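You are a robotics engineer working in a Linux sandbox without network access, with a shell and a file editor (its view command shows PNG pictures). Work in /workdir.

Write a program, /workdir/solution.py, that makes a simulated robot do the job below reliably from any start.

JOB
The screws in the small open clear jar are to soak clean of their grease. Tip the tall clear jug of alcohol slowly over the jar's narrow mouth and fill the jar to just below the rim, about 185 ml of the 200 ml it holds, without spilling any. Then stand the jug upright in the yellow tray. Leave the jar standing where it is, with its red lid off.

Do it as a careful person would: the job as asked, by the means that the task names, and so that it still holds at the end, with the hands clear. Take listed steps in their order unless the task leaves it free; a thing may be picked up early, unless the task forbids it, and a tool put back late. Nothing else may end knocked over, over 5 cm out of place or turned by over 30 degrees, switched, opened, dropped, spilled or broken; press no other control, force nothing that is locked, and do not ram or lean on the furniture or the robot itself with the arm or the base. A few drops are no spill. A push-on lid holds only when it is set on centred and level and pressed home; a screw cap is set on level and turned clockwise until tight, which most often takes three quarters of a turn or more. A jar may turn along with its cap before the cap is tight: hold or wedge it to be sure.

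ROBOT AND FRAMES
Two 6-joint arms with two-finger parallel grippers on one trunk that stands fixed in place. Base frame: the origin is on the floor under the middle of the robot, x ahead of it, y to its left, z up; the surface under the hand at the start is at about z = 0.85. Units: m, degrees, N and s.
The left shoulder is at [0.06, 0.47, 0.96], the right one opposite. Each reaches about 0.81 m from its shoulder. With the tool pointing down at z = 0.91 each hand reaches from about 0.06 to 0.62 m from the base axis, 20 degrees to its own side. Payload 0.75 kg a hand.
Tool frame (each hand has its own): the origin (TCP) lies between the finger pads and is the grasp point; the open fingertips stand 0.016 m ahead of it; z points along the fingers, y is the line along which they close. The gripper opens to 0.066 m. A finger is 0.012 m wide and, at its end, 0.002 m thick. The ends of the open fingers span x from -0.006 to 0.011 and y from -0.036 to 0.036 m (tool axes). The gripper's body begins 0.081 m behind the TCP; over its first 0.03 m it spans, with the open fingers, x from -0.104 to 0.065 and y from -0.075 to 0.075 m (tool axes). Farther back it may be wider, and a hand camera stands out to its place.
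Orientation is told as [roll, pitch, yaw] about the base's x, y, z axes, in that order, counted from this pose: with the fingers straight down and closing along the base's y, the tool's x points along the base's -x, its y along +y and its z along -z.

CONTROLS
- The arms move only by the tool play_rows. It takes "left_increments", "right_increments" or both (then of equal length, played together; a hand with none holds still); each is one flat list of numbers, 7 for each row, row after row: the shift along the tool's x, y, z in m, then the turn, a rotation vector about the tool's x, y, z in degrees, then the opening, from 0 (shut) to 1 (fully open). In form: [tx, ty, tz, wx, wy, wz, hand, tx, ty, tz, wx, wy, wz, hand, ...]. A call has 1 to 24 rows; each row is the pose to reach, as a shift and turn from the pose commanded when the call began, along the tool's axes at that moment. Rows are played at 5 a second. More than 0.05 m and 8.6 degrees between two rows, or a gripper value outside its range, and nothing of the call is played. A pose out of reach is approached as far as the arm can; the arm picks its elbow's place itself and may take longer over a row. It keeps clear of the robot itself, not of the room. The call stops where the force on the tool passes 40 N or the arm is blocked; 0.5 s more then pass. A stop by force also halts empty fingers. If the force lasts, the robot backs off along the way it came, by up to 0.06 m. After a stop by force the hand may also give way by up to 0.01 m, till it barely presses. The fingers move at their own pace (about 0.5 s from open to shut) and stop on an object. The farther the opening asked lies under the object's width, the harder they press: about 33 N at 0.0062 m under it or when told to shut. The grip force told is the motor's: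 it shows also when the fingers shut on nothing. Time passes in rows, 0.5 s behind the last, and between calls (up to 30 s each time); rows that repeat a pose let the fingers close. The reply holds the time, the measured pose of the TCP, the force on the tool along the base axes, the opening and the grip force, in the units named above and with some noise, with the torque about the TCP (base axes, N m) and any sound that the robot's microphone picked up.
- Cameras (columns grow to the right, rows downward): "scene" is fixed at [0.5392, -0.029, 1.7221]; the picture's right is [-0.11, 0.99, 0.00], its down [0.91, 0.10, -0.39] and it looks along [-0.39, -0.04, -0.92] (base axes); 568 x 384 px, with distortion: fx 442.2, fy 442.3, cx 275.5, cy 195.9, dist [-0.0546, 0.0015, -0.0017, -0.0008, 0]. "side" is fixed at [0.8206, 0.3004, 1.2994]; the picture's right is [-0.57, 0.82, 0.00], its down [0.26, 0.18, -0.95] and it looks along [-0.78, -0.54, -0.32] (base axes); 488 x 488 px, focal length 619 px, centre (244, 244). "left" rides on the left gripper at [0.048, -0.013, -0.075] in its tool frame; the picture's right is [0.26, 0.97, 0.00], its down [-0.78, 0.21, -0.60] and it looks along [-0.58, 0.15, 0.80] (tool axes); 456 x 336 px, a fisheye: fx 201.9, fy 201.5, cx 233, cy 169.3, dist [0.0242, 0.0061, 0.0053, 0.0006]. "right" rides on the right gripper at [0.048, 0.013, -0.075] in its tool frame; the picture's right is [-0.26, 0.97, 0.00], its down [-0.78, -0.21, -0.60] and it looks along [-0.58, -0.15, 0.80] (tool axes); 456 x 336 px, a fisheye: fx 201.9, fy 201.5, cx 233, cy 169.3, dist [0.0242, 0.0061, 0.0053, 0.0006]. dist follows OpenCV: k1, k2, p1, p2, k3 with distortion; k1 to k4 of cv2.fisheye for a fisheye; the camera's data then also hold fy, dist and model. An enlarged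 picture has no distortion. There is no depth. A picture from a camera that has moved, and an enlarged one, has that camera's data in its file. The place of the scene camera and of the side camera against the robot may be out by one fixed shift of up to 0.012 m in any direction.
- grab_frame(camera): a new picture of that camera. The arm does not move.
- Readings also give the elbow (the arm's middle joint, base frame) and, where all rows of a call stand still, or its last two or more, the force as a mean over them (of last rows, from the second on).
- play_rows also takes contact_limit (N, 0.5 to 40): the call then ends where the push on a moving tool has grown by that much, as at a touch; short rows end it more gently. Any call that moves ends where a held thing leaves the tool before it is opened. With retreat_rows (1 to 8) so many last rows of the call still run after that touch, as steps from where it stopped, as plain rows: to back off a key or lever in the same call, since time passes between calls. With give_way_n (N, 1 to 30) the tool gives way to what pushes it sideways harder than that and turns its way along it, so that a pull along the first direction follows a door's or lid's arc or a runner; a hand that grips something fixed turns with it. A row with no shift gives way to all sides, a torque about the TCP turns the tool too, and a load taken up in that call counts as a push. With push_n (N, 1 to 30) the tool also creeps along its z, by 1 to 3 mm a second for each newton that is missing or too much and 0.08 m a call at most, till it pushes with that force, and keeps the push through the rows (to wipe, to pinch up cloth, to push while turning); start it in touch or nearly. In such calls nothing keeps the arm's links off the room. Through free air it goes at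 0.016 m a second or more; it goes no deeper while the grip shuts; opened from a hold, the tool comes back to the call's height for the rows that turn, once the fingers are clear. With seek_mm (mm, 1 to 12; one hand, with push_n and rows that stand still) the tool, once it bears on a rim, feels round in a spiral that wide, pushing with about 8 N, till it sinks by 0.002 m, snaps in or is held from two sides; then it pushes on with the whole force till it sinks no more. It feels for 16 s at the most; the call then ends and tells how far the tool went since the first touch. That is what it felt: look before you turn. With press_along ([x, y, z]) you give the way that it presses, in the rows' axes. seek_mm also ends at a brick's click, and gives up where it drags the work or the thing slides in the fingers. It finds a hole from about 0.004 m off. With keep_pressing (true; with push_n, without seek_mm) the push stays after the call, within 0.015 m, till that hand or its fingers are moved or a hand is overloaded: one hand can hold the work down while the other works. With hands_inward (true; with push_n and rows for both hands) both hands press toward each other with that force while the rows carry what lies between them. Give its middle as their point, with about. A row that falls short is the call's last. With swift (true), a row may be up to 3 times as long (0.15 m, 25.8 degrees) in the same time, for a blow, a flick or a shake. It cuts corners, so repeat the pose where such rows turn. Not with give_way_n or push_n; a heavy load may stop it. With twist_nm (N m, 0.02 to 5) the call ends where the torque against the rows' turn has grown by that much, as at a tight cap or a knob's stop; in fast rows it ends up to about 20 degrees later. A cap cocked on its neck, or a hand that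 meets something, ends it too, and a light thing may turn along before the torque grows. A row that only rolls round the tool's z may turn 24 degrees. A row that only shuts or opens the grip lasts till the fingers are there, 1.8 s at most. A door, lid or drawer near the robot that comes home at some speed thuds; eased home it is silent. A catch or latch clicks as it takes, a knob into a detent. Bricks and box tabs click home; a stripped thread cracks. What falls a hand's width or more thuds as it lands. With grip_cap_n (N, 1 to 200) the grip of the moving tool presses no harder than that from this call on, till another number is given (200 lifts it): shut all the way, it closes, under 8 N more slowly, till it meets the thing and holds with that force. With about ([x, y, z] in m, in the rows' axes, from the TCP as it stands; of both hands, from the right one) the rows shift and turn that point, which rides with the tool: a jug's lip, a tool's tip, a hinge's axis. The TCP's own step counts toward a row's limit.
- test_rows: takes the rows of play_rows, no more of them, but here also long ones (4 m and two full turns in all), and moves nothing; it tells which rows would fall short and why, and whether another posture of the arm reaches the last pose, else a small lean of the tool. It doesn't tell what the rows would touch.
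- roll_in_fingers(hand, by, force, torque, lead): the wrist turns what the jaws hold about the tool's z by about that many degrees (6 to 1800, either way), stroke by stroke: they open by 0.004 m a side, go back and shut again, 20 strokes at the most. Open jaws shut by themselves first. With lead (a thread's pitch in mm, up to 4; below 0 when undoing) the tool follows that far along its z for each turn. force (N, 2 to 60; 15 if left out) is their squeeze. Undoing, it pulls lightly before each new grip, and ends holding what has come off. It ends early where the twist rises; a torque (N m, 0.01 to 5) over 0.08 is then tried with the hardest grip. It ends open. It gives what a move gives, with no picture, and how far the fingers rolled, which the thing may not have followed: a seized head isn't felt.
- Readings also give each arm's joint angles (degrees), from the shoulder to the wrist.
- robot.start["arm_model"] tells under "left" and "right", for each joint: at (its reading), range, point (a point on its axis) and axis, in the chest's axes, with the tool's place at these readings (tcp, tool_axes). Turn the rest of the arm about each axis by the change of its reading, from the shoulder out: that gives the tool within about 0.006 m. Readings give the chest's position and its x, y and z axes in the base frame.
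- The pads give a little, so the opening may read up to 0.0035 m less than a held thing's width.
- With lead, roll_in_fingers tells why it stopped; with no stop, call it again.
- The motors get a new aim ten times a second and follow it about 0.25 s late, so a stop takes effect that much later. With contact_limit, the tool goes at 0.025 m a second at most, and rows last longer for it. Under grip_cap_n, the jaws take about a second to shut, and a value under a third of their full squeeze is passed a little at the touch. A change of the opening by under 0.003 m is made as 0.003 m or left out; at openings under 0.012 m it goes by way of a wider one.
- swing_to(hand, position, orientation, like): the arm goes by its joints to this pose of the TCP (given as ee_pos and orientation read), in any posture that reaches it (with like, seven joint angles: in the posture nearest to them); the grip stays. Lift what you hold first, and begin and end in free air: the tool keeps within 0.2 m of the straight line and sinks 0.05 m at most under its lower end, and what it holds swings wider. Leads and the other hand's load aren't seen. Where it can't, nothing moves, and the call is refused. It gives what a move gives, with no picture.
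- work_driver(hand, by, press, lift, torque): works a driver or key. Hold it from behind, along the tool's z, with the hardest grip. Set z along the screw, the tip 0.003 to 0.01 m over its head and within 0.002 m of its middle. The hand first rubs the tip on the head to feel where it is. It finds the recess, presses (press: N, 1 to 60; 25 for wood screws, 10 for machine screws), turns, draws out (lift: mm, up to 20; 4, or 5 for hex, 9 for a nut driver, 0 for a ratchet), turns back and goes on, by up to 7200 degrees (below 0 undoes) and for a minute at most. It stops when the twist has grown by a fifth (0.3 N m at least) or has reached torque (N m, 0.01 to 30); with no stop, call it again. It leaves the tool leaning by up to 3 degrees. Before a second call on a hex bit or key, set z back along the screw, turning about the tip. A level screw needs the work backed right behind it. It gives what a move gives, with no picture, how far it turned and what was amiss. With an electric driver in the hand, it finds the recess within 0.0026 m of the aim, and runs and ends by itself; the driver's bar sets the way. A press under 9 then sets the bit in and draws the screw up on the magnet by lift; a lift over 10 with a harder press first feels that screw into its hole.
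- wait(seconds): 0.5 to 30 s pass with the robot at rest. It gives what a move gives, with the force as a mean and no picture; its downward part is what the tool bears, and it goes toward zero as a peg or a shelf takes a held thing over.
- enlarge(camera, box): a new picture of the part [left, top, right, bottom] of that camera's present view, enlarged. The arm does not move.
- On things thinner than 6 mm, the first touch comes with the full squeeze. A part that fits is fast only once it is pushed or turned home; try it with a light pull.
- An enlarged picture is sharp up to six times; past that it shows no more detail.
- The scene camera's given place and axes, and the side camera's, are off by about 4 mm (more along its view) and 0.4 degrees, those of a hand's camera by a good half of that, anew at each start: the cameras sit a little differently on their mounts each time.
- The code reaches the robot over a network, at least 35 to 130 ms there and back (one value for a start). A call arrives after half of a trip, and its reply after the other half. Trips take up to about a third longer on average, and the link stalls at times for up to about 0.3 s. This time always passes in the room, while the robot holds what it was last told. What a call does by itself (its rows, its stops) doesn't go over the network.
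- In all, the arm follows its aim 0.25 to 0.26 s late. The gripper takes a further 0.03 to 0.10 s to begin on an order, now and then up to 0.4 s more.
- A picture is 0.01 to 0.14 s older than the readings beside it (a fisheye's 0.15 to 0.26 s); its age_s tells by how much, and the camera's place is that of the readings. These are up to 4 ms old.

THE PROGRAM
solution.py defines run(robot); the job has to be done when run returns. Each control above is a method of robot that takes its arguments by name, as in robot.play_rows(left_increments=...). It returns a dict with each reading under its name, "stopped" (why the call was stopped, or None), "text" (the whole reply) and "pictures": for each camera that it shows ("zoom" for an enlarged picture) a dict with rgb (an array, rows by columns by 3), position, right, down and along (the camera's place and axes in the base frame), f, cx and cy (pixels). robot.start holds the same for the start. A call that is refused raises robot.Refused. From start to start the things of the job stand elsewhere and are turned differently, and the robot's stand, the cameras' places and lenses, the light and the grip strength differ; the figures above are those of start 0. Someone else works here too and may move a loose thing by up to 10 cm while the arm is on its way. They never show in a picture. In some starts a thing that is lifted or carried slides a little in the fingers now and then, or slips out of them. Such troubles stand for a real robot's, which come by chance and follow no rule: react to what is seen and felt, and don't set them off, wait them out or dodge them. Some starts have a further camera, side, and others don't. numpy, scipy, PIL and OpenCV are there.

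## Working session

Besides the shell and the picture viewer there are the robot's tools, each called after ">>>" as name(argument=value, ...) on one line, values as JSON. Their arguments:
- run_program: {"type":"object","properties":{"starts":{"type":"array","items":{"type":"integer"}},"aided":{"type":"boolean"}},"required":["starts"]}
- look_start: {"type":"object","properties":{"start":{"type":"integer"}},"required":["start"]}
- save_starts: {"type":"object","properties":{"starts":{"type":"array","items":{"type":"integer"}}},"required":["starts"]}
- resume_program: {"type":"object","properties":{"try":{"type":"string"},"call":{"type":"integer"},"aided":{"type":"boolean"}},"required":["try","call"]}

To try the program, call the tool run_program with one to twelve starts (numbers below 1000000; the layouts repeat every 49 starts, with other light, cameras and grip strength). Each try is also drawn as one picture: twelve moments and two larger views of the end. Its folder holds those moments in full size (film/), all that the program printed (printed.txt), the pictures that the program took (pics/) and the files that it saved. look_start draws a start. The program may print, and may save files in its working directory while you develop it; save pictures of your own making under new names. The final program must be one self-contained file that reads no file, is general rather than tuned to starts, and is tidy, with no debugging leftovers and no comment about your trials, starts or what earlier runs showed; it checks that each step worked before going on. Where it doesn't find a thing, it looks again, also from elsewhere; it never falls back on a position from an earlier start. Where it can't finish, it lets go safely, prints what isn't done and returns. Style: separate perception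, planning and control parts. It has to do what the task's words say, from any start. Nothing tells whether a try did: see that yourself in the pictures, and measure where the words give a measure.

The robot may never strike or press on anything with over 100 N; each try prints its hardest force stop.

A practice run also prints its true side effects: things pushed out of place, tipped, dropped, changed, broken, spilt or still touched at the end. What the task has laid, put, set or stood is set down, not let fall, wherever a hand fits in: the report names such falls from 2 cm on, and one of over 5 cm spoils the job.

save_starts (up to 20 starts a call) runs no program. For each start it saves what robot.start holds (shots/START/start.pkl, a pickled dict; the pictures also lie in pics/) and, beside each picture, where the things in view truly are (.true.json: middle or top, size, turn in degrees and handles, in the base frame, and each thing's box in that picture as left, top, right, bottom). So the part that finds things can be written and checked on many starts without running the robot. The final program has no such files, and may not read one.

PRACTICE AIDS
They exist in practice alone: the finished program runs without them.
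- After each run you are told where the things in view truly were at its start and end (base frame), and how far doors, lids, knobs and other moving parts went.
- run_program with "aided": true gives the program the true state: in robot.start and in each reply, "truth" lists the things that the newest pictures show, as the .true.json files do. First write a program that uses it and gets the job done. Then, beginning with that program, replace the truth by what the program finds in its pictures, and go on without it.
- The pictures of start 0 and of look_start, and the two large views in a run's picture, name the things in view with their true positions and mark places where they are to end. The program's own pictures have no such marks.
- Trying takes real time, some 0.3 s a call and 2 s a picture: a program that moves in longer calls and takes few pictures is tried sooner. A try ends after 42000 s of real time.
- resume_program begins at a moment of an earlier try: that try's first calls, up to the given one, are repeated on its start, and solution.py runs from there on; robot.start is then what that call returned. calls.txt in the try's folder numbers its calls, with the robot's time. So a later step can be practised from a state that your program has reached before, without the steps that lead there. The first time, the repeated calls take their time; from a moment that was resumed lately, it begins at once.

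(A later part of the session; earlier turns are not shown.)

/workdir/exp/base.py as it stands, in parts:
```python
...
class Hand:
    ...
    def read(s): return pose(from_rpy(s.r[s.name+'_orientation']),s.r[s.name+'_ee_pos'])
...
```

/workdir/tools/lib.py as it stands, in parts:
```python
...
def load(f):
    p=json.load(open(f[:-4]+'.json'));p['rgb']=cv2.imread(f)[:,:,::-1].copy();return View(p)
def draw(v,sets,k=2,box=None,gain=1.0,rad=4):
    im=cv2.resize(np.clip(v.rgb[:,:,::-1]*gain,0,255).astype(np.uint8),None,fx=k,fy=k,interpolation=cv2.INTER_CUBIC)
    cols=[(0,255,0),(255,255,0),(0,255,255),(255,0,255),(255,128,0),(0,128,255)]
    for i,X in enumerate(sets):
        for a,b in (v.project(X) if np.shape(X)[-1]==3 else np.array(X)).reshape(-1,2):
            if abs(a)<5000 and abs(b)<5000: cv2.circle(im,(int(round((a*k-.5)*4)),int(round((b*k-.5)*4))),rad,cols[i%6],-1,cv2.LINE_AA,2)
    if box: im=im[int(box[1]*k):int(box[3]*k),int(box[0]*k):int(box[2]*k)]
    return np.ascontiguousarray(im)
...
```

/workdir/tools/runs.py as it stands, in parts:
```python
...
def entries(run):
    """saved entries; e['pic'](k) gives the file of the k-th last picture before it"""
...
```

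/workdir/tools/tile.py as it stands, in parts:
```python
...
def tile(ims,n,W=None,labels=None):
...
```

```bash
cd /workdir; cat src/j_pour.py src/k_job.py exp/dev2.py exp/sweep1.py
```

```text
# ================================================================ control: the pour

WANTED_ML = 185.0
CLING_TILT = 2.2
TIP_RATE, STEP_ROWS = 2.0, 7


class Pour:
    """Tips the jug over the jar while the other hand's camera watches.

    ring is the jar's ring in the pouring arm's frame, seen_ring the same in the watching arm's frame.
    """

    def __init__(self, carrier, jar_ml):
        self.carrier, self.arm, self.watcher = carrier, carrier.arm, carrier.other
        self.jar_ml, self.total_ml = jar_ml, jar_ml + carrier.volume
        self.brim = tilt_holding(carrier.volume)
        self.misses = 0

    def take_places(self):
        """Brings the jug to its waiting place and the other hand to where it sees the jar."""
        carrier, bench = self.carrier, self.carrier.bench
        for _ in range(3):
            jar = bench.jar + carrier.offset
            self.plan = plan_pour(carrier.grip, self.watcher.links, jar, self.brim, bench.clutter.room, 4.0)
            if self.plan is None:
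                raise Setback("the jar is out of reach")
            carrier.grip.up = carrier.up_at(carrier.grip.tool(self.plan.stage))
            carrier.carry(self.plan.stage)
            self.watcher.swing(self.plan.watch)
            self.wide = self.watcher.look()
            ring, share = fit_ring(self.closer(bench.jar, 0.085), standing(bench.jar), 0.04, 0.03, 0.1)
            if share > 0.4:
                ring, share = fit_ring(self.closer(origin(ring), 0.05), ring, 0.004, 0.015, 0.1)
            if share > JAR_FOUND:
                self.ring = standing(jar, carrier.grip.up)
                self.seen_ring = facing(ring, self.plan.stage)
                return
            self.watcher.park()
            scene = take_picture(self.arm.robot, "scene")
            jar = find_jar(scene, lambda point, reach: enlarge(self.arm.robot, "scene", scene, point, reach))
            if jar is None:
                break
            bench.jar = jar
        raise Setback("the jar is not where it stood")

    def closer(self, point, reach):
        return enlarge(self.arm.robot, self.watcher.name, self.wide, point, reach)

    def sight_from_side(self, reach):
        """The lip's state in the watching camera, and the way along its line of sight per unit of sideways offset."""
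        jug = self.carrier.jug()
        self.zoom = self.closer(apply(self.seen_ring, [-0.025, 0, 0.025]), 0.085)
        ring, share = fit_ring(self.zoom, self.seen_ring)
        if share < 0.35 or norm(origin(ring) - origin(self.seen_ring)) > 0.008:
            raise Setback("the jar has moved")
        guess = self.seen_ring @ inverse(facing(self.ring, jug)) @ jug
        fitted, quality = fit_jug(self.zoom, guess, 0.004 + reach, 0.0, 0.03 if reach else 0.01)
        seen, expected = lip_state(self.seen_ring, fitted), lip_state(self.ring, jug)
        sight = np.append(apply(inverse(self.seen_ring), self.zoom.position), 0)
        sight /= sight[1]
        change = seen - expected - (seen - expected)[1] * sight
        self.watched = (expected, seen, quality, share, fitted)
        if quality < 0.3 or norm(change[:3]) > 0.006 + reach or abs(change[3]) > 2.5 + 300 * reach:
            return None
        if reach:
            self.seen_ring = facing(self.seen_ring, fitted)
        return seen, sight

    def offset_from_hand(self, view, seen, sight):
        """The lip's sideways offset at which the pouring hand's camera shows the far part of the ring."""
        offsets = np.arange(-0.025, 0.025, 0.0005)
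        ring = ring_for(seen - seen[1] * sight, self.carrier.jug(), axis_of(self.ring))
        points, tangents = ring_curve(ring)
        scale = view.pixels_per_metre(origin(ring))
        scores = placed_scores(view, points - offsets[:, None, None] * (ring[:3, :3] @ sight[:3]), tangents,
                               ring_evidence(view, scale, 0.001 * scale))
        return offsets[scores.argmax()] if scores.max() > 0.14 else None

    def offset_from_above(self, seen):
        """The lip's sideways offset in the scene camera, against where that last saw the jar."""
        bench, jug = self.carrier.bench, self.carrier.jug()
        ring = facing(standing(bench.jar), jug)
        guess = ring @ inverse(ring_for(seen, jug, axis_of(self.ring))) @ jug
        zoom = enlarge(self.arm.robot, "scene", bench.overview, origin(guess) - 0.05 * axis_of(guess), 0.09)
        fitted, quality = fit_jug(zoom, guess, 0.01, 0.0, 0.04)
        lip = zoom.at_height(lip_of(fitted, UP), bench.jar[2] + seen[2])
        ahead, beside, _ = apply(inverse(facing(ring, fitted)), lip)
        self.above = (ahead, beside, quality)
        return beside if quality > 0.2 and abs(ahead - seen[0]) < 0.007 else None

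    def measure(self, reach=0.0):
        """Updates the ring's pose from the cameras; tells whether they show it and agree.

        With a reach, the ring is searched that far off, and three cameras vote on the sideways offset.
        """
        view = self.carrier.check_hold()
        jug, found, agreed = self.carrier.jug(), self.sight_from_side(reach), False
        if found:
            (seen, sight), expected = found, lip_state(self.ring, jug)
            beside, agreed = expected[1], True
            if reach:
                votes = [seen[1], self.offset_from_hand(view, seen, sight), self.offset_from_above(seen)]
                self.votes = votes
                votes = np.array([vote for vote in votes if vote is not None])
                beside = np.median(votes)
                agreed = (np.abs(votes - beside) < 0.005).sum() > 1
            change = seen + (beside - seen[1]) * sight - expected
            trust = [1, 1, 1, 0.7] if reach > 0.01 else [0.8, 0.6, 0.8, 0.5]
            self.ring = ring_for(expected + trust * change, jug, axis_of(self.ring))
        self.tilt = angle_between(axis_of(self.ring), axis_of(jug))
        self.misses = 0 if found else self.misses + 1
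        if self.misses > 1:
            raise Setback("the lip is no longer seen over the jar")
        return agreed

    def tip(self, tilts, raised=0.0):
        self.arm.follow(self.carrier.grip.tool(pouring_pose(self.ring, self.plan.yaw, tilts, self.brim, raised)))

    def tip_to(self, tilt, rate):
        rows = int(np.clip(np.ceil(abs(tilt - self.tilt) / rate * ROWS_PER_SECOND), 2, ROWS_PER_CALL))
        self.tip(np.linspace(self.tilt, tilt, rows + 1)[1:])
        self.measure()

    def line_up(self):
        """Brings the lip down over the mouth at a tilt just short of pouring."""
        self.carrier.carry(approach_pose(self.ring, self.plan.yaw, self.brim), keep_high=False)
        self.measure(0.02)
        for tilt, raised in ((self.brim - 5, 0.008), (self.brim - 2, 0.0)):
            self.arm.move(self.carrier.grip.tool(pouring_pose(self.ring, self.plan.yaw, tilt, self.brim, raised)),
                          0.02, 4.0)
            confirmed = self.measure(0.004)
        if not confirmed:
            raise Setback("the cameras do not agree that the lip is over the jar")

    def tilt_for(self, jar_ml):
        return min(tilt_holding(self.total_ml - jar_ml) + CLING_TILT, LAST_TILT)

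    def fill(self):
        self.tip_to(self.brim + 7, TIP_RATE)
        while self.tilt < self.tilt_for(150) - 0.7:
            self.tip_to(min(self.tilt + TIP_RATE * STEP_ROWS / ROWS_PER_SECOND, self.tilt_for(150)), TIP_RATE)
        while self.tilt < self.tilt_for(WANTED_ML) - 0.4:
            self.tip_to(min(self.tilt + 1.2, self.tilt_for(WANTED_ML)), 1.2)
        self.jar_ml = WANTED_ML

    def stop_flow(self):
        """Tips the jug back about its lip from where it is now, rising so that its wall stays clear of the jar."""
        up, jug = axis_of(self.ring), self.carrier.jug()
        lip, back = lip_of(jug, up), turn(np.cross(axis_of(jug), up), 10 * eased(4))
        moves = pose(back, lip - back @ lip + np.outer(0.009 * eased(4), up))
        self.arm.follow(moves @ self.arm.pose)

    def withdraw(self):
        """Raises the jug off the jar and sends the watching hand away."""
        self.carrier.carry(self.plan.stage, keep_high=False, checked=False)
        self.watcher.park()

    def run(self):
        self.take_places()
        try:
            self.line_up()
            self.fill()
            self.measure()
            self.stop_flow()
            self.measure()
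        except Setback:
            if self.carrier.holding:
                self.stop_flow()
                self.withdraw()
            raise
        self.withdraw()
# ================================================================ control: the job

MOST_LEGS = 12


class Job:
    def __init__(self, robot):
        self.robot = robot
        self.arms = {name: Arm(robot, name) for name in ("left", "right")}
        self.jar_ml, self.filled, self.in_tray = 0.0, False, False
        self.brim, self.hints, self.carrier = tilt_holding(275.0), [], None

    def leg(self):
        """Looks over the bench and, unless the job is done, takes the jug one trip further."""
        arms = list(self.arms.values())
        bench = survey(self.robot, arms, self.hints)
        self.in_tray = bench.in_tray(bench.jug, -0.008)
        if self.filled and self.in_tray:
            return
        leg = plan_leg([arm.links for arm in arms], bench, self.brim, self.filled)
        if leg is None:
            raise Setback("no hand reaches far enough")
        other = next(arm for arm in arms if arm.name != leg.name)
        carrier = self.carrier = Carrier(self.arms[leg.name], other, bench)
        carrier.pick_up(leg.lean)
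        self.in_tray, self.brim = False, tilt_holding(carrier.volume)
        if leg.pours:
            Pour(carrier, self.jar_ml).run()
            self.filled = True
        self.hints = [carrier.set_down(carrier.to_tray() if leg.to_tray else carrier.to_spot(leg.spot_costs))]

    def recover(self):
        """Stands a jug that is still held on the bench, and clears the hands."""
        carrier = self.carrier
        if carrier and carrier.holding:
            carrier.other.park()
            carrier.track()
            near = norm((origin(carrier.jug()) - origin(carrier.stood))[:2]) < 0.02
            self.hints = [carrier.set_down(carrier.stood if near else carrier.to_spot(checked=False))]
        elif carrier and carrier.round_wall:
            carrier.let_go()


def run(robot):
    job = Job(robot)
    for _ in range(MOST_LEGS):
        try:
            job.leg()
        except Setback as setback:
            print("Starting again, because", setback)
            job.recover()
        if job.filled and job.in_tray:
            print("Done: the jar is filled and the jug stands in the tray.")
            return
    print("Not done.")


# ---- dev instrumentation
import time as _time, pickle as _pickle, os as _os, traceback as _tb
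np.set_printoptions(precision=4,suppress=True,linewidth=200)
try: START=int(_os.getcwd().split('start')[-1])
except Exception: START=-1
_log=open('log.txt','w');_T=[0.0,0]
def log(*a):
    print('%5.1f #%d'%tuple(_T),*a,file=_log);_log.flush()
def mm(v): return np.round(np.asarray(v)*1000,1)
def st(s): return '[%5.1f %5.1f %5.1f %5.1f]'%(s[0]*1e3,s[1]*1e3,s[2]*1e3-15.5,s[3])
class Logged:
    def __init__(s,robot): s._r=robot;s.start=robot.start;s.Refused=robot.Refused;s.t0=_time.time();s.last=robot.start
    def __getattr__(s,k):
        def call(**kw):
            r=getattr(s._r,k)(**kw);_T[1]+=1;s.last=r
            if r.get('t'): _T[0]=r['t']
            return r
        return call
def thing(r,name):
    for t in r.get('truth',[]):
        if t['name']==name: return t
def wrap(owner,name,after):
    f=owner[name] if isinstance(owner,dict) else getattr(owner,name)
    def g(*a,**k):
        t=_time.process_time()
        try: r=f(*a,**k)
        except Setback as e:
            log(name,'SETBACK',e);raise
        x=after(r,*a)
        if x is not None: log(name,x,'(%.2fs)'%(_time.process_time()-t))
        return r
    if isinstance(owner,dict): owner[name]=g
    else: setattr(owner,name,g)
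G=globals();SAVE=[]
def keep(kind,**k):
    SAVE.append(dict(kind=kind,t=_T[0],n=_T[1],**k));_pickle.dump(SAVE,open('save.pkl','wb'))
def _wet(b,robot):
    for dx in (-0.07,0.07): enlarge(robot,'scene',b.overview,b.jar*[1,1,0]+[dx,0,0.85],0.085);keep('wet',jar=b.jar)
    return ''
wrap(G,'survey',lambda b,*a:_wet(b,a[0])+f'jug {mm(b.jug)} jar {mm(b.jar)} tray {mm(origin(b.tray))}')
wrap(G,'plan_leg',lambda l,*a:l and f'{l.name} lean {l.lean} pours {l.pours} tray {l.to_tray} cost {l.cost:.1f}')
wrap(G,'fit_jug',lambda r,v,g,*a:(keep('fit_jug',guess=g,fit=r[0],q=r[1]),None if v.fisheye is False and v.width!=v.height and v.dist is not None or (len(a)>2 and a[2]==0.02 and a[1]==0) else f'{mm(origin(r[0])-origin(g))} lean {angle_between(axis_of(r[0]),axis_of(g)):.1f} q {r[1]:.2f}')[1])
wrap(G,'jug_surface',lambda r,*a:f'{mm(r[0])} V {jug_volume(r[0]):.0f} score {r[1]:.2f}')
wrap(G,'search_held_jug',lambda r,v,g,*a:f'{mm(origin(r[0])-origin(g))} q {r[1]:.2f}')
wrap(G,'find_tray',lambda r,v,*a:f'{mm(origin(r[0]))} share {r[1]:.2f} ')
wrap(Carrier,'track',lambda r,c:(keep('track',jug=c.jug(),tool=c.arm.pose),f'centre {mm(origin(c.grip.held))} axis {np.round(axis_of(c.grip.held),3)} depth {mm(c.grip.depth())} q {c.quality:.2f} gap {c.arm.gap} tilt {angle_between(axis_of(c.jug()),c.grip.up):.1f} '+str((thing(c.arm.robot.last,"alcohol jug") or {}).get("tilt","")))[1])
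wrap(Carrier,'reach_for',lambda r,c,*a:f'offset {mm(c.offset)} up {c.grip.up} V {c.volume:.0f}')
wrap(Carrier,'set_down',lambda r,c,j:f'at {mm(r)} vs plan {mm(r+c.offset-origin(j))}')
wrap(Carrier,'let_go',lambda r,c:'')
wrap(Arm,'follow',lambda r,a,p,*k:f'{a.name} n {len(p)} err {mm(origin(a.pose)-origin(p[-1]))} {separation(a.pose,p[-1])[1]:.1f} ease {a.links.ease(np.array(p)).min():.0f} z {a.pose[2,3]:.4f}')
wrap(Pour,'take_places',lambda r,p:f'yaw {p.plan.yaw} brim {p.brim:.1f} seen {mm(origin(p.seen_ring)-p.carrier.bench.jar)} {axis_of(p.seen_ring)} eye {wrapped(azimuth(p.wide.position-origin(p.seen_ring))-p.plan.yaw):.0f} {norm(p.wide.position-origin(p.seen_ring)):.2f}')
def _m(r,p,*a):
    e,w,q,rs,fitted=p.watched;jug=p.carrier.jug();s=lip_state(p.ring,jug);robot=p.arm.robot
    keep('measure',ring=p.seen_ring,state=s,watched=w,total=p.total_ml,brim=p.brim,fitted=fitted,jug=jug,myring=p.ring,truth=thing(robot.last,'alcohol jug'),scene=bool(a and a[0] and hasattr(p,'above')))
    sl=np.radians(90-s[3])-JUG_TAPER;c=(s[2]-RING_TO_MOUTH-(JAR_NECK_R+s[0])*np.tan(sl))*np.cos(sl)
    extra=''
    if hasattr(p,'above'):
        extra=' votes '+' '.join('-' if v is None else '%.1f'%(v*1e3) for v in p.votes)+' (sc a %.1f q %.2f)'%(p.above[0]*1e3,p.above[2]);del p.above
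    return f'{int(r)} exp {st(e)} obs {st(w)} {q:.2f} -> {st(s)} gap {c*1e3:.1f} true {(thing(robot.last,"alcohol jug") or {}).get("tilt")}'+extra
wrap(Pour,'measure',_m)
wrap(G,'newly_yellow',lambda r,*a:'%.5f'%r)
_play=Arm.play
def _p(a,c):
    q0=a.links.joints(a.pose);c0=a.links.joints(a.command);_play(a,c)
    SAVE.append(dict(kind='play',t=_T[0],n=_T[1],name=a.name,q0=q0,c0=c0,c=a.links.joints(np.array(c)),q=a.links.joints(a.pose),gap=a.gap,read=a.robot.last[a.name+'_joint angles'],force=a.robot.last[a.name+'_contact_force']))
Arm.play=_p
_run=run
def run(robot):
    robot=Logged(robot)
    try: _run(robot)
    except Exception:
        log(_tb.format_exc());print(_tb.format_exc()[-600:])
    keep('end');log('end real %.0f'%(_time.time()-robot.t0))
# ---- sweep of pour styles
def outflow(volume,tilt):
    over=tilt-tilt_holding(volume)
    return max(over*over-4,0) if over>0 else 0.0
STYLES=[ # name, onset rate, rate, ahead at brim+3/+9/+17, clearance, target, rows per call, extra pictures
 ('A',2,2,(6,0,-6),3,165,24,0),
 ('B',4,4,(3,-4,-8),3,165,24,0),
 ('C',6,6,(0,-6,-10),3,165,24,0),
 ('D',1,1,(6,3,0),3,165,24,0),
 ('E',8,2,(4,0,-4),3,165,24,0),
 ('F',2,2,(6,0,-6),10,165,24,0),
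 ('G',2,2,(6,0,-6),0.5,165,24,0),
 ('H',2,2,(0,0,0),3,165,24,0),
 ('I',4,4,(2,0,-2),3,165,24,0),
 ('J',2,2,(6,0,-6),3,35,24,0),
 ('K',6,6,(4,0,-6),3,35,24,0),
 ('L',2,2,(6,0,-6),3,60,4,3),
]
name,R0,R1,AH,CL,TARGET,NROWS,PICS=STYLES[(START//49)%12]
AIM_AHEAD=[a/1000 for a in AH];WALL_CLEARANCE=CL/1000
log('style',STYLES[(START//49)%12])
def back_rows(t): return list(t-11*eased(4))
def flowed(v,t0,tilts):
    for t in tilts:
        for k in range(4): v-=0.05*outflow(v,t0+(t-t0)*(k+1)/4)
        t0=t
    return v
def _fill(p):
    v=p.carrier.volume;robot=p.arm.robot
    while True:
        tilts=[];t=p.tilt;done=False
        while len(tilts)<NROWS:
            n=t+0.2*(R0 if t<p.brim+6 else R1)
            v2=flowed(v,t,[n])
            if p.total_ml-flowed(v2,n,back_rows(n))>TARGET or n>LAST_TILT: done=True;break
            tilts.append(n);t=n;v=v2
        poses=list(pouring_pose(p.ring,p.plan.yaw,np.array(tilts),p.brim)) if tilts else []
        if done:
            b=np.array(back_rows(t));back=list(pouring_pose(p.ring,p.plan.yaw,b,p.brim+b-t,0.004*eased(4)))
            if len(poses)>20: p.arm.follow(p.carrier.grip.tool(np.array(poses)));poses=[];log('split')
            keep('rows',start=p.tilt,tilts=tilts+list(b))
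            p.arm.follow(p.carrier.grip.tool(np.array(poses+back)));v=flowed(v,t,b)
            log('cut at %.1f model %.0f'%(t,p.total_ml-v));p.measure();break
        keep('rows',start=p.tilt,tilts=tilts)
        p.arm.follow(p.carrier.grip.tool(np.array(poses)));p.measure()
        if p.tilt>p.brim:
            for k in range(PICS): p.closer(apply(p.seen_ring,0.02*UP),0.04);keep('level',ring=p.seen_ring,ff=p.total_ml-v)
        v=flowed(v,t,[t]*(5+2*PICS));log('model %.0f'%(p.total_ml-v))
    robot.wait(seconds=1.0)
    p.closer(apply(p.seen_ring,-0.01*UP),0.055);keep('level',ring=p.seen_ring,ff=p.total_ml-v)
def _prun(p):
    p.take_places()
    try: p.line_up();_fill(p)
    except Setback:
        if p.carrier.holding: p.stop_flow();p.withdraw()
        raise
    p.withdraw()
Pour.run=_prun
MOST_LEGS=4
```

```bash
cd /workdir; cat tools/runs.py tools/lib.py my/v2.py my/v3.py my/wet.py my/v1.py; ls my exp
```

```text
exec(open('/workdir/tools/lib.py').read())
def entries(run):
    """saved entries; e['pic'](k) gives the file of the k-th last picture before it"""
    S=pickle.load(open(f'/workdir/runs/{run}/save.pkl','rb'))
    calls=[l.split() for l in open(f'/workdir/runs/{run}/calls.txt').read().splitlines()]
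    nums=[int(c[0]) for c in calls if c[-1] in('grab_frame','enlarge')]
    files=[f for f in sorted(glob.glob(f'/workdir/runs/{run}/pics/*.png')) if not os.path.basename(f).startswith('000')]
    for e in S: e['files']=[f for n,f in zip(nums,files) if n<=e['n']][::-1]
    return S
import glob,json,sys,pickle,time,os
sys.path.insert(0,'/workdir/tools')
from tile import tile
exec(''.join(open(f).read() for f in sorted(glob.glob('/workdir/src/*.py'))))
np.set_printoptions(precision=4,suppress=True,linewidth=170)
def load(f):
    p=json.load(open(f[:-4]+'.json'));p['rgb']=cv2.imread(f)[:,:,::-1].copy();return View(p)
def draw(v,sets,k=2,box=None,gain=1.0,rad=4):
    im=cv2.resize(np.clip(v.rgb[:,:,::-1]*gain,0,255).astype(np.uint8),None,fx=k,fy=k,interpolation=cv2.INTER_CUBIC)
    cols=[(0,255,0),(255,255,0),(0,255,255),(255,0,255),(255,128,0),(0,128,255)]
    for i,X in enumerate(sets):
        for a,b in (v.project(X) if np.shape(X)[-1]==3 else np.array(X)).reshape(-1,2):
            if abs(a)<5000 and abs(b)<5000: cv2.circle(im,(int(round((a*k-.5)*4)),int(round((b*k-.5)*4))),rad,cols[i%6],-1,cv2.LINE_AA,2)
    if box: im=im[int(box[1]*k):int(box[3]*k),int(box[0]*k):int(box[2]*k)]
    return np.ascontiguousarray(im)
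def tool_of(v,name):
    sg=1 if name=='left' else -1
    C=np.array([[0.26*sg,0.97,0],[-0.78,0.21*sg,-0.6],[-0.58,0.15*sg,0.8]]);U,_,V=np.linalg.svd(C);C=U@V
    R=v.axes.T@C;return pose(R,v.position-R@[0.048,-0.013*sg,-0.075])
exec(open('/workdir/tools/runs.py').read())
run=sys.argv[1];first=float(sys.argv[2]) if len(sys.argv)>2 else 0
S=entries(run);ims=[];labs=[]
for e in S:
    if e['kind']=='measure' and e['t']>first and e['state'][3]>e['brim']:
        v=load(e['files'][0])
        u,w=v.project(apply(e['ring'],[-0.01,0,0.005]));h=130
        im=draw(v,[],k=2.4,box=[max(u-h,0),max(w-h,0),u+h,w+h],gain=150/np.percentile(v.rgb,80))[::-1,::-1]
        ims.append(cv2.resize(im,(624,624)));labs.append('%d t%.1f'%(e['n'],e['state'][3]))
cv2.imwrite('my/a.png',tile(ims[:9],3,624,labs[:9]))
exec(open('/workdir/tools/runs.py').read())
ims=[];labs=[]
for run in sys.argv[3:]:
  S=entries(run)
  for e in S:
    if e['kind']=='level':
        v=load(e['files'][0])
        im=draw(v,[],k=1,gain=150/np.percentile(v.rgb,80))[::-1,::-1]
        ims.append(im);labs.append('%s %d ff%.0f'%(run[9:],e['n'],e['ff']))
print(len(ims),ims[0].shape)
cv2.imwrite('my/a.png',tile(ims,int(sys.argv[1]),int(sys.argv[2]),labs))
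exec(open('/workdir/tools/runs.py').read())
import re
ims=[];labs=[]
for run in sys.argv[1:]:
    fs=sorted(glob.glob(f'runs/{run}/pics/*scene.png'))
    a,b=load(fs[1]),load(fs[-1])
    log=open(f'runs/{run}/log.txt').read()
    jar=np.array([float(x) for x in re.findall(r'jar \[([^\]]*)\]',log)[0].split()])/1000
    yaw=float(re.findall(r'take_places yaw (\S+)',log)[-1])
    s=np.arange(-0.2,0.2,0.001)
    g=mesh(s,s,[0.0]);P=jar*[1,1,0]+0.85*UP+g[:,1:2]*heading(yaw)-g[:,0:1]*heading(yaw+90)
    A,B=[np.log(sample(cv2.GaussianBlur(v.rgb,(0,0),0.6),v.project(P).reshape(400,400,2))+10).mean(-1) for v in (a,b)]
    d=B-A;d-=np.median(d)
    ims.append(cv2.cvtColor(np.clip(128+d*900,0,255).astype(np.uint8),cv2.COLOR_GRAY2BGR));labs.append(run)
cv2.imwrite('my/a.png',tile(ims,3,600,labs))
exec(open('/workdir/tools/runs.py').read())
run=sys.argv[1];ns=[int(a) for a in sys.argv[2:]]
S=entries(run);ims=[];labs=[]
for e in S:
    if e['kind']=='fit_jug' and e['n'] in ns:
        v=load(e['files'][0])
        ims.append(draw(v,[jug_curves(v,e['guess'])[0],jug_curves(v,e['fit'])[0]],k=2,gain=150/np.percentile(v.rgb,80)));labs.append('%d q%.2f'%(e['n'],e['q']))
    if e['kind']=='track' and e['n'] in ns:
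        v=load(e['files'][0])
        ims.append(draw(v,[jug_curves(v,e['jug'])[0]],k=2,gain=150/np.percentile(v.rgb,80)));labs.append('%d'%e['n'])
cv2.imwrite('my/a.png',tile(ims,2,800,labs))
exp:
base.py
dev.py
dev2.py
e1.py
e2.py
e3.py
e4.py
sweep1.py

my:
a.png
m1.png
m2.png
t1.py
t10.py
t11.py
t12.py
t2.py
t3.py
t4.py
t5.py
t6.py
t7.py
t8.py
t9.py
u1.py
u2.py
u3.py
u4.py
u5.py
v1.py
v2.py
v3.py
v4.py
wet.py
```

```bash
cd /workdir; for s in 4 53 102 151 200 249 298 347 396 445 494 543; do echo "== $s"; grep -E "style|model|cut at|reach_for|take_places|split" runs/010_start$s/log.txt | cut -c1-150; done; python my/v3.py 4 480 010_start4 010_start53 010_start151 010_start200 010_start249 010_start298 010_start347 010_start396 010_start445 010_start494
```

```text
== 4
  0.0 #0 style ('A', 2, 2, (6, 0, -6), 3, 165, 24, 0)
 12.1 #11 reach_for offset [-7.6 13.  -3.9] up [ 0.0299 -0.0243  0.9993] V 265 (0.35s)
 34.9 #29 take_places yaw -100.0 brim 55.2 seen [15.8 26.7  3.1] [-0.0317 -0.0569  0.9979] eye -96 0.29 (0.44s)
 47.7 #45 model 41
 53.3 #48 model 140
 56.5 #49 cut at 75.5 model 163
102.4 #83 reach_for offset [-8.  12.5 -4. ] up [ 0.0296 -0.0244  0.9993] V 91 (0.43s)
== 53
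  0.0 #0 style ('B', 4, 4, (3, -4, -8), 3, 165, 24, 0)
 12.3 #11 reach_for offset [-9.5 -8.1 -1.8] up [ 0.0328 -0.0219  0.9992] V 301 (0.34s)
 36.9 #31 take_places yaw -100.0 brim 51.2 seen [12.6  4.4  5.1] [-0.0358 -0.053   0.998 ] eye -96 0.29 (0.47s)
 49.8 #47 model 126
 52.7 #48 cut at 72.6 model 160
== 102
  0.0 #0 style ('C', 6, 6, (0, -6, -10), 3, 165, 24, 0)
 12.9 #11 reach_for offset [-0.1  4.4  2.9] up [ 0.0282 -0.0256  0.9993] V 301 (0.33s)
 25.1 #21 take_places SETBACK the right arm was stopped (stopped in row 6 (right hand): the held thing left the tool; the commanded pose is now the me
    p.take_places()
  File "solution.py", line 1349, in take_places
== 151
  0.0 #0 style ('D', 1, 1, (6, 3, 0), 3, 165, 24, 0)
 13.7 #11 reach_for offset [-2.7 -8.9  2.6] up [ 0.0335 -0.0198  0.9992] V 260 (0.33s)
 38.4 #29 take_places yaw -100.0 brim 55.7 seen [21.8  7.8  3.9] [-0.0302 -0.0591  0.9978] eye -95 0.29 (0.43s)
 52.6 #45 model 3
 58.5 #48 model 45
 64.3 #51 model 98
 70.2 #54 model 142
 74.8 #55 cut at 75.3 model 164
== 200
  0.0 #0 style ('E', 8, 2, (4, 0, -4), 3, 165, 24, 0)
 12.4 #11 reach_for offset [ 0.2 12.9 -1.9] up [ 0.0316 -0.0265  0.9991] V 258 (0.37s)
 35.4 #29 take_places yaw -90.0 brim 56.0 seen [18.3 27.9  3.6] [-0.0298 -0.0612  0.9977] eye -97 0.32 (0.43s)
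 48.0 #45 model 114
 52.6 #46 cut at 76.4 model 163
== 249
  0.0 #0 style ('F', 2, 2, (6, 0, -6), 10, 165, 24, 0)
 12.4 #11 reach_for offset [-1.8  9.8  1.5] up [ 0.0333 -0.0228  0.9992] V 263 (0.36s)
 35.7 #29 take_places yaw -90.0 brim 55.5 seen [19.  22.2  3.2] [-0.0204 -0.0663  0.9976] eye -97 0.33 (0.44s)
 48.7 #45 model 43
 54.3 #48 model 147
 57.1 #49 cut at 75.7 model 164
== 298
  0.0 #0 style ('G', 2, 2, (6, 0, -6), 0.5, 165, 24, 0)
 12.9 #11 reach_for offset [ 2.4 -9.7  0.1] up [ 0.0311 -0.0259  0.9992] V 246 (0.33s)
 36.9 #29 take_places yaw -90.0 brim 57.1 seen [18.3 10.   6.3] [-0.0241 -0.0626  0.9977] eye -96 0.36 (0.45s)
 53.3 #45 model 45
 59.1 #48 model 147
 62.3 #49 cut at 77.4 model 163
== 347
  0.0 #0 style ('H', 2, 2, (0, 0, 0), 3, 165, 24, 0)
 13.0 #11 reach_for offset [-4.9 11.2 -3. ] up [ 0.0323 -0.0241  0.9992] V 279 (0.35s)
 35.8 #29 take_places yaw -90.0 brim 53.7 seen [22.3 33.9  6.4] [-0.023  -0.0666  0.9975] eye -96 0.37 (0.41s)
 48.8 #45 model 41
 54.5 #48 model 141
 57.7 #49 cut at 74.1 model 165
== 396
  0.0 #0 style ('I', 4, 4, (2, 0, -2), 3, 165, 24, 0)
 13.4 #11 reach_for offset [-8.3  3.7  0.7] up [ 0.0318 -0.0206  0.9993] V 242 (0.37s)
 36.9 #29 take_places yaw -90.0 brim 57.6 seen [12.3 24.8  5.4] [-0.0227 -0.0664  0.9975] eye -96 0.37 (0.40s)
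 50.8 #45 model 137
 53.5 #46 cut at 78.8 model 161
== 445
  0.0 #0 style ('J', 2, 2, (6, 0, -6), 3, 35, 24, 0)
 13.2 #11 reach_for offset [-10.5   2.9  -0.6] up [ 0.0312 -0.026   0.9992] V 294 (0.34s)
 36.9 #29 take_places yaw -90.0 brim 52.1 seen [ 8.8 21.2  2.8] [-0.0232 -0.0663  0.9975] eye -96 0.32 (0.35s)
 50.3 #45 model 41
 52.0 #46 cut at 59.4 model 41
== 494
  0.0 #0 style ('K', 6, 6, (4, 0, -6), 3, 35, 24, 0)
 12.6 #11 reach_for offset [ -3.2 -15.8  -0.4] up [ 0.0308 -0.0189  0.9993] V 239 (0.33s)
 28.8 #24 take_places SETBACK the jug has slid in the fingers
 60.3 #47 reach_for offset [ -2.7 -16.8  -1.1] up [ 0.0339 -0.0157  0.9993] V 244 (0.35s)
 85.1 #67 take_places yaw -100.0 brim 57.3 seen [19.1  0.2  7. ] [-0.0239 -0.0614  0.9978] eye -95 0.28 (0.47s)
 96.9 #81 cut at 65.8 model 27
142.9 #115 reach_for offset [ -2.9 -16.7  -0.8] up [ 0.0304 -0.014   0.9994] V 211 (0.41s)
== 543
  0.0 #0 style ('L', 2, 2, (6, 0, -6), 3, 60, 4, 3)
 12.7 #11 reach_for offset [-6.6  7.6 -1.4] up [ 0.0328 -0.0213  0.9992] V 244 (0.33s)
 36.1 #29 take_places yaw -90.0 brim 57.3 seen [15.7 23.1  2.6] [-0.0291 -0.0641  0.9975] eye -97 0.33 (0.38s)
 45.6 #45 model 0
 47.2 #51 model 0
 49.1 #57 model 7
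 51.0 #63 model 20
 52.9 #69 model 38
 54.8 #75 model 58
 56.9 #76 cut at 65.8 model 59
10 (456, 456, 3)
```

View /workdir/my/a.png

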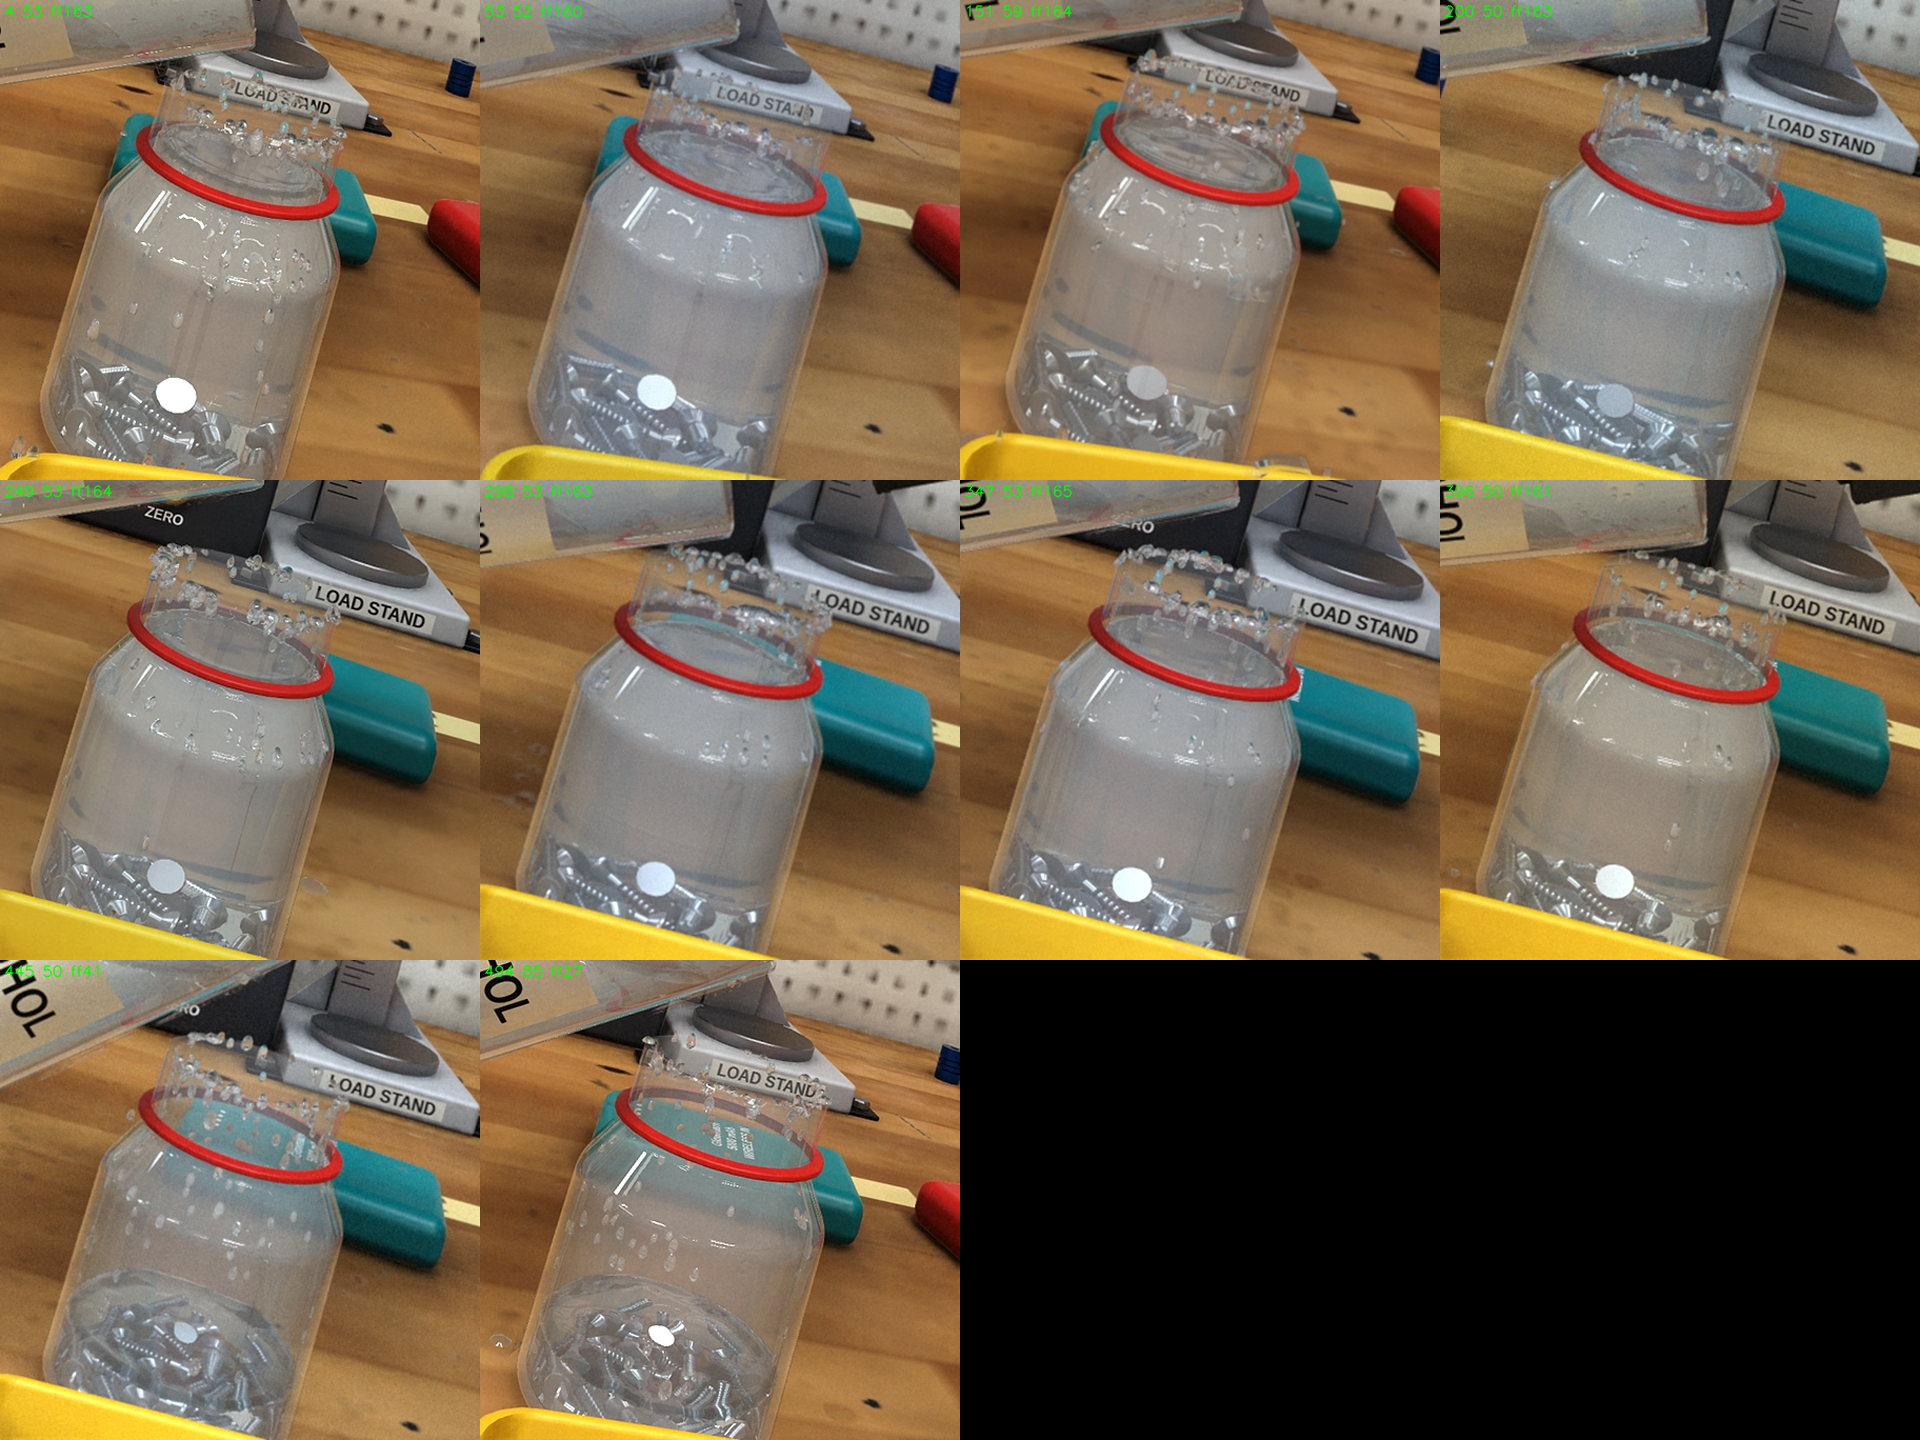

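```bash
cd /workdir; cat > my/v5.py <<'E'
exec(open('/workdir/tools/runs.py').read())
ims=[];labs=[]
for run in sys.argv[3:]:
  S=entries(run)
  ms=[e for e in S if e['kind']=='measure' and e['state'][3]>e['brim']+1]
  for e in ms[:-1][-1:]:
        v=load(e['files'][0])
        im=draw(v,[],k=1.5,gain=150/np.percentile(v.rgb,80))[::-1,::-1]
        ims.append(im);labs.append('%s %d t%.1f'%(run[9:],e['n'],e['state'][3]))
print(len(ims),ims[0].shape)
cv2.imwrite('my/a.png',tile(ims,int(sys.argv[1]),int(sys.argv[2]),labs))
E
python my/v5.py 3 640 010_start4 010_start53 010_start200 010_start249 010_start298 010_start396; cat shots/0/pics/000_scene.true.json | head -c 1800; echo; grep -E "measure|model|cut at" runs/010_start53/log.txt runs/010_start396/log.txt runs/010_start200/log.txt| cut -c1-220
```

```text
6 (684, 684, 3)
{"time_s": 0.0, "things": [{"name": "alcohol jug", "centre": [0.435, -0.108, 0.91], "size": [0.084, 0.082, 0.12], "yaw": 132.0, "tilt": 0, "foot_top_z": [0.85, 0.97], "box": [210, 286, 260, 341]}, {"name": "screw jar", "centre": [0.347, 0.03, 0.891], "size": [0.066, 0.066, 0.083], "yaw": -93.0, "tilt": 0, "foot_top_z": [0.85, 0.933], "box": [299, 261, 336, 301]}, {"name": "kitting tray floor", "top": [0.275, -0.119, 0.853], "size": [0.176, 0.116], "yaw": -90.0}, {"name": "kitting tray", "centre": [0.275, -0.119, 0.865], "size": [0.2, 0.14, 0.03], "yaw": -90.0, "tilt": 0, "foot_top_z": [0.85, 0.88], "box": [191, 200, 299, 279]}, {"name": "lid", "centre": [0.35, 0.25, 0.857], "size": [0.056, 0.056, 0.015], "yaw": -90.0, "tilt": 0, "foot_top_z": [0.85, 0.865], "box": [413, 282, 444, 313]}, {"name": "test cube", "centre": [0.55, 0.1, 0.865], "size": [0.03, 0.03, 0.03], "yaw": -80.0, "tilt": 0, "foot_top_z": [0.85, 0.88], "box": [336, 389, 356, 398]}, {"name":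 "power bank", "centre": [0.55, -0.27, 0.86], "size": [0.062, 0.11, 0.02], "yaw": 10.0, "tilt": 0, "foot_top_z": [0.85, 0.87], "box": [112, 353, 175, 392]}, {"name": "test cube", "centre": [0.58, 0.03, 0.865], "size": [0.03, 0.03, 0.03], "yaw": -105.0, "tilt": 0, "foot_top_z": [0.85, 0.88]}, {"name": "power bank", "centre": [0.56, -0.12, 0.86], "size": [0.062, 0.11, 0.02], "yaw": -10.0, "tilt": 0, "foot_top_z": [0.85, 0.87], "box": [190, 364, 257, 399]}, {"name": "battery drawer", "centre": [0.39, -0.321, 0.743], "handles": [[0.21, -0.385, 0.765]], "moves": "slides", "axis": [-1.0, 0.0, 0.0], "now": 0.0, "shut_open": [0.0, 0.32]}, {"name": "hub bearing", "centre": [0.58, 0.275, 0.875], "moves": "slides", "axis": [0.0, 0.0, -1.0], "now": 0.0, "shut_open": [0.0, 0.006]}]}
runs/010_start53/log.txt: 39.2 #36 measure 1 exp [  3.4  -0.5  54.9  42.4] obs [  3.3   0.3  52.8  42.4] 0.44 -> [  3.0  -0.7  53.1  42.4] gap 17.5 true 43 votes 0.3 - -1.7 (sc a 4.5 q 0.41) (0.21s)
runs/010_start53/log.txt: 41.9 #40 measure 1 exp [  2.8  -0.9  37.2  46.3] obs [  3.3  -2.3  36.6  46.5] 0.49 -> [  3.1  -1.9  36.8  46.4] gap 9.2 true 46 votes -2.3 -2.5 -3.2 (sc a 4.1 q 0.44) (0.21s)
runs/010_start53/log.txt: 44.0 #44 measure 1 exp [  1.7   0.5  27.4  49.0] obs [  2.2  -2.1  27.7  48.8] 0.53 -> [  2.3  -0.5  27.4  48.9] gap 4.3 true 49 votes -2.1 -0.5 -1.2 (sc a 3.2 q 0.44) (0.22s)
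runs/010_start53/log.txt: 49.8 #47 measure 1 exp [ -7.3  -0.3  13.5  68.1] obs [ -6.3  -2.6  11.7  67.6] 0.52 -> [ -6.2  -0.3  11.5  67.8] gap 4.4 true 68 (0.14s)
runs/010_start53/log.txt: 49.8 #47 model 126
runs/010_start53/log.txt: 52.7 #48 cut at 72.6 model 160
runs/010_start53/log.txt: 52.7 #50 measure 1 exp [ -7.6  -1.9  17.5  61.7] obs [ -7.6  -6.1  18.1  61.9] 0.44 -> [ -7.0  -1.9  16.9  61.8] gap 7.4 true 62 (0.12s)
runs/010_start396/log.txt: 39.7 #34 measure 1 exp [  5.0  -0.2  43.2  47.9] obs [  2.4  -0.9  41.4  48.5] 0.50 -> [  2.6  -0.2  41.2  48.4] gap 14.5 true 48 votes -0.9 - 0.5 (sc a 3.7 q 0.44) (0.21s)
runs/010_start396/log.txt: 42.7 #38 measure 1 exp [  0.7   1.6  30.1  52.6] obs [  1.6  -3.4  31.4  52.5] 0.58 -> [  1.9   0.6  30.3  52.5] gap 9.4 true 52 votes -3.4 1.0 -0.1 (sc a 2.3 q 0.43) (0.19s)
runs/010_start396/log.txt: 44.9 #42 measure 1 exp [  0.4  -1.0  20.3  55.9] obs [  0.6  -7.2  22.4  55.5] 0.60 -> [  1.1  -2.1  20.8  55.7] gap 3.9 true 55 votes -7.2 -1.5 -2.8 (sc a 1.1 q 0.45) (0.21s)
runs/010_start396/log.txt: 50.8 #45 measure 1 exp [ -4.3  -0.1  13.6  75.0] obs [ -4.8  -8.1  12.9  74.6] 0.64 -> [ -3.7  -0.1  11.1  74.8] gap 6.1 true 74 (0.14s)
runs/010_start396/log.txt: 50.8 #45 model 137
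runs/010_start396/log.txt: 53.5 #46 cut at 78.8 model 161
runs/010_start396/log.txt: 53.5 #48 measure 1 exp [ -2.2  -0.6  12.1  67.6] obs [ -3.1  -6.7  14.8  67.5] 0.62 -> [ -2.1  -0.6  12.8  67.5] gap 4.2 true 67 (0.13s)
runs/010_start200/log.txt: 37.7 #34 measure 1 exp [  3.3  -0.4  52.4  47.1] obs [  1.7  -2.2  51.1  47.2] 0.38 -> [  2.1  -0.8  50.6  47.1] gap 20.9 true 47 votes -2.2 -0.5 -0.8 (sc a 2.9 q 0.42) (0.21s)
runs/010_start200/log.txt: 40.2 #38 measure 1 exp [  3.3   0.9  34.0  51.1] obs [  3.5  -3.0  33.3  51.1] 0.53 -> [  3.8   0.1  32.8  51.1] gap 9.2 true 51 votes -3.0 -0.5 2.6 (sc a 4.6 q 0.40) (0.19s)
runs/010_start200/log.txt: 42.3 #42 measure 1 exp [  2.6  -0.2  24.5  53.7] obs [  2.2  -5.6  25.2  53.4] 0.58 -> [  2.8  -1.0  24.0  53.6] gap 4.3 true 53 votes -5.6 -1.5 -0.3 (sc a 3.4 q 0.43) (0.21s)
runs/010_start200/log.txt: 48.0 #45 measure 1 exp [ -4.2   0.3  16.2  71.0] obs [ -4.5  -6.1  13.8  70.6] 0.56 -> [ -3.5   0.3  12.7  70.8] gap 5.9 true 71 (0.12s)
runs/010_start200/log.txt: 48.0 #45 model 114
runs/010_start200/log.txt: 52.6 #46 cut at 76.4 model 163
runs/010_start200/log.txt: 52.6 #48 measure 1 exp [ -4.3  -0.4  16.8  65.0] obs [ -5.0  -7.4  18.5  65.1] 0.51 -> [ -3.9  -0.4  16.4  65.0] gap 7.0 true 65 (0.11s)
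```

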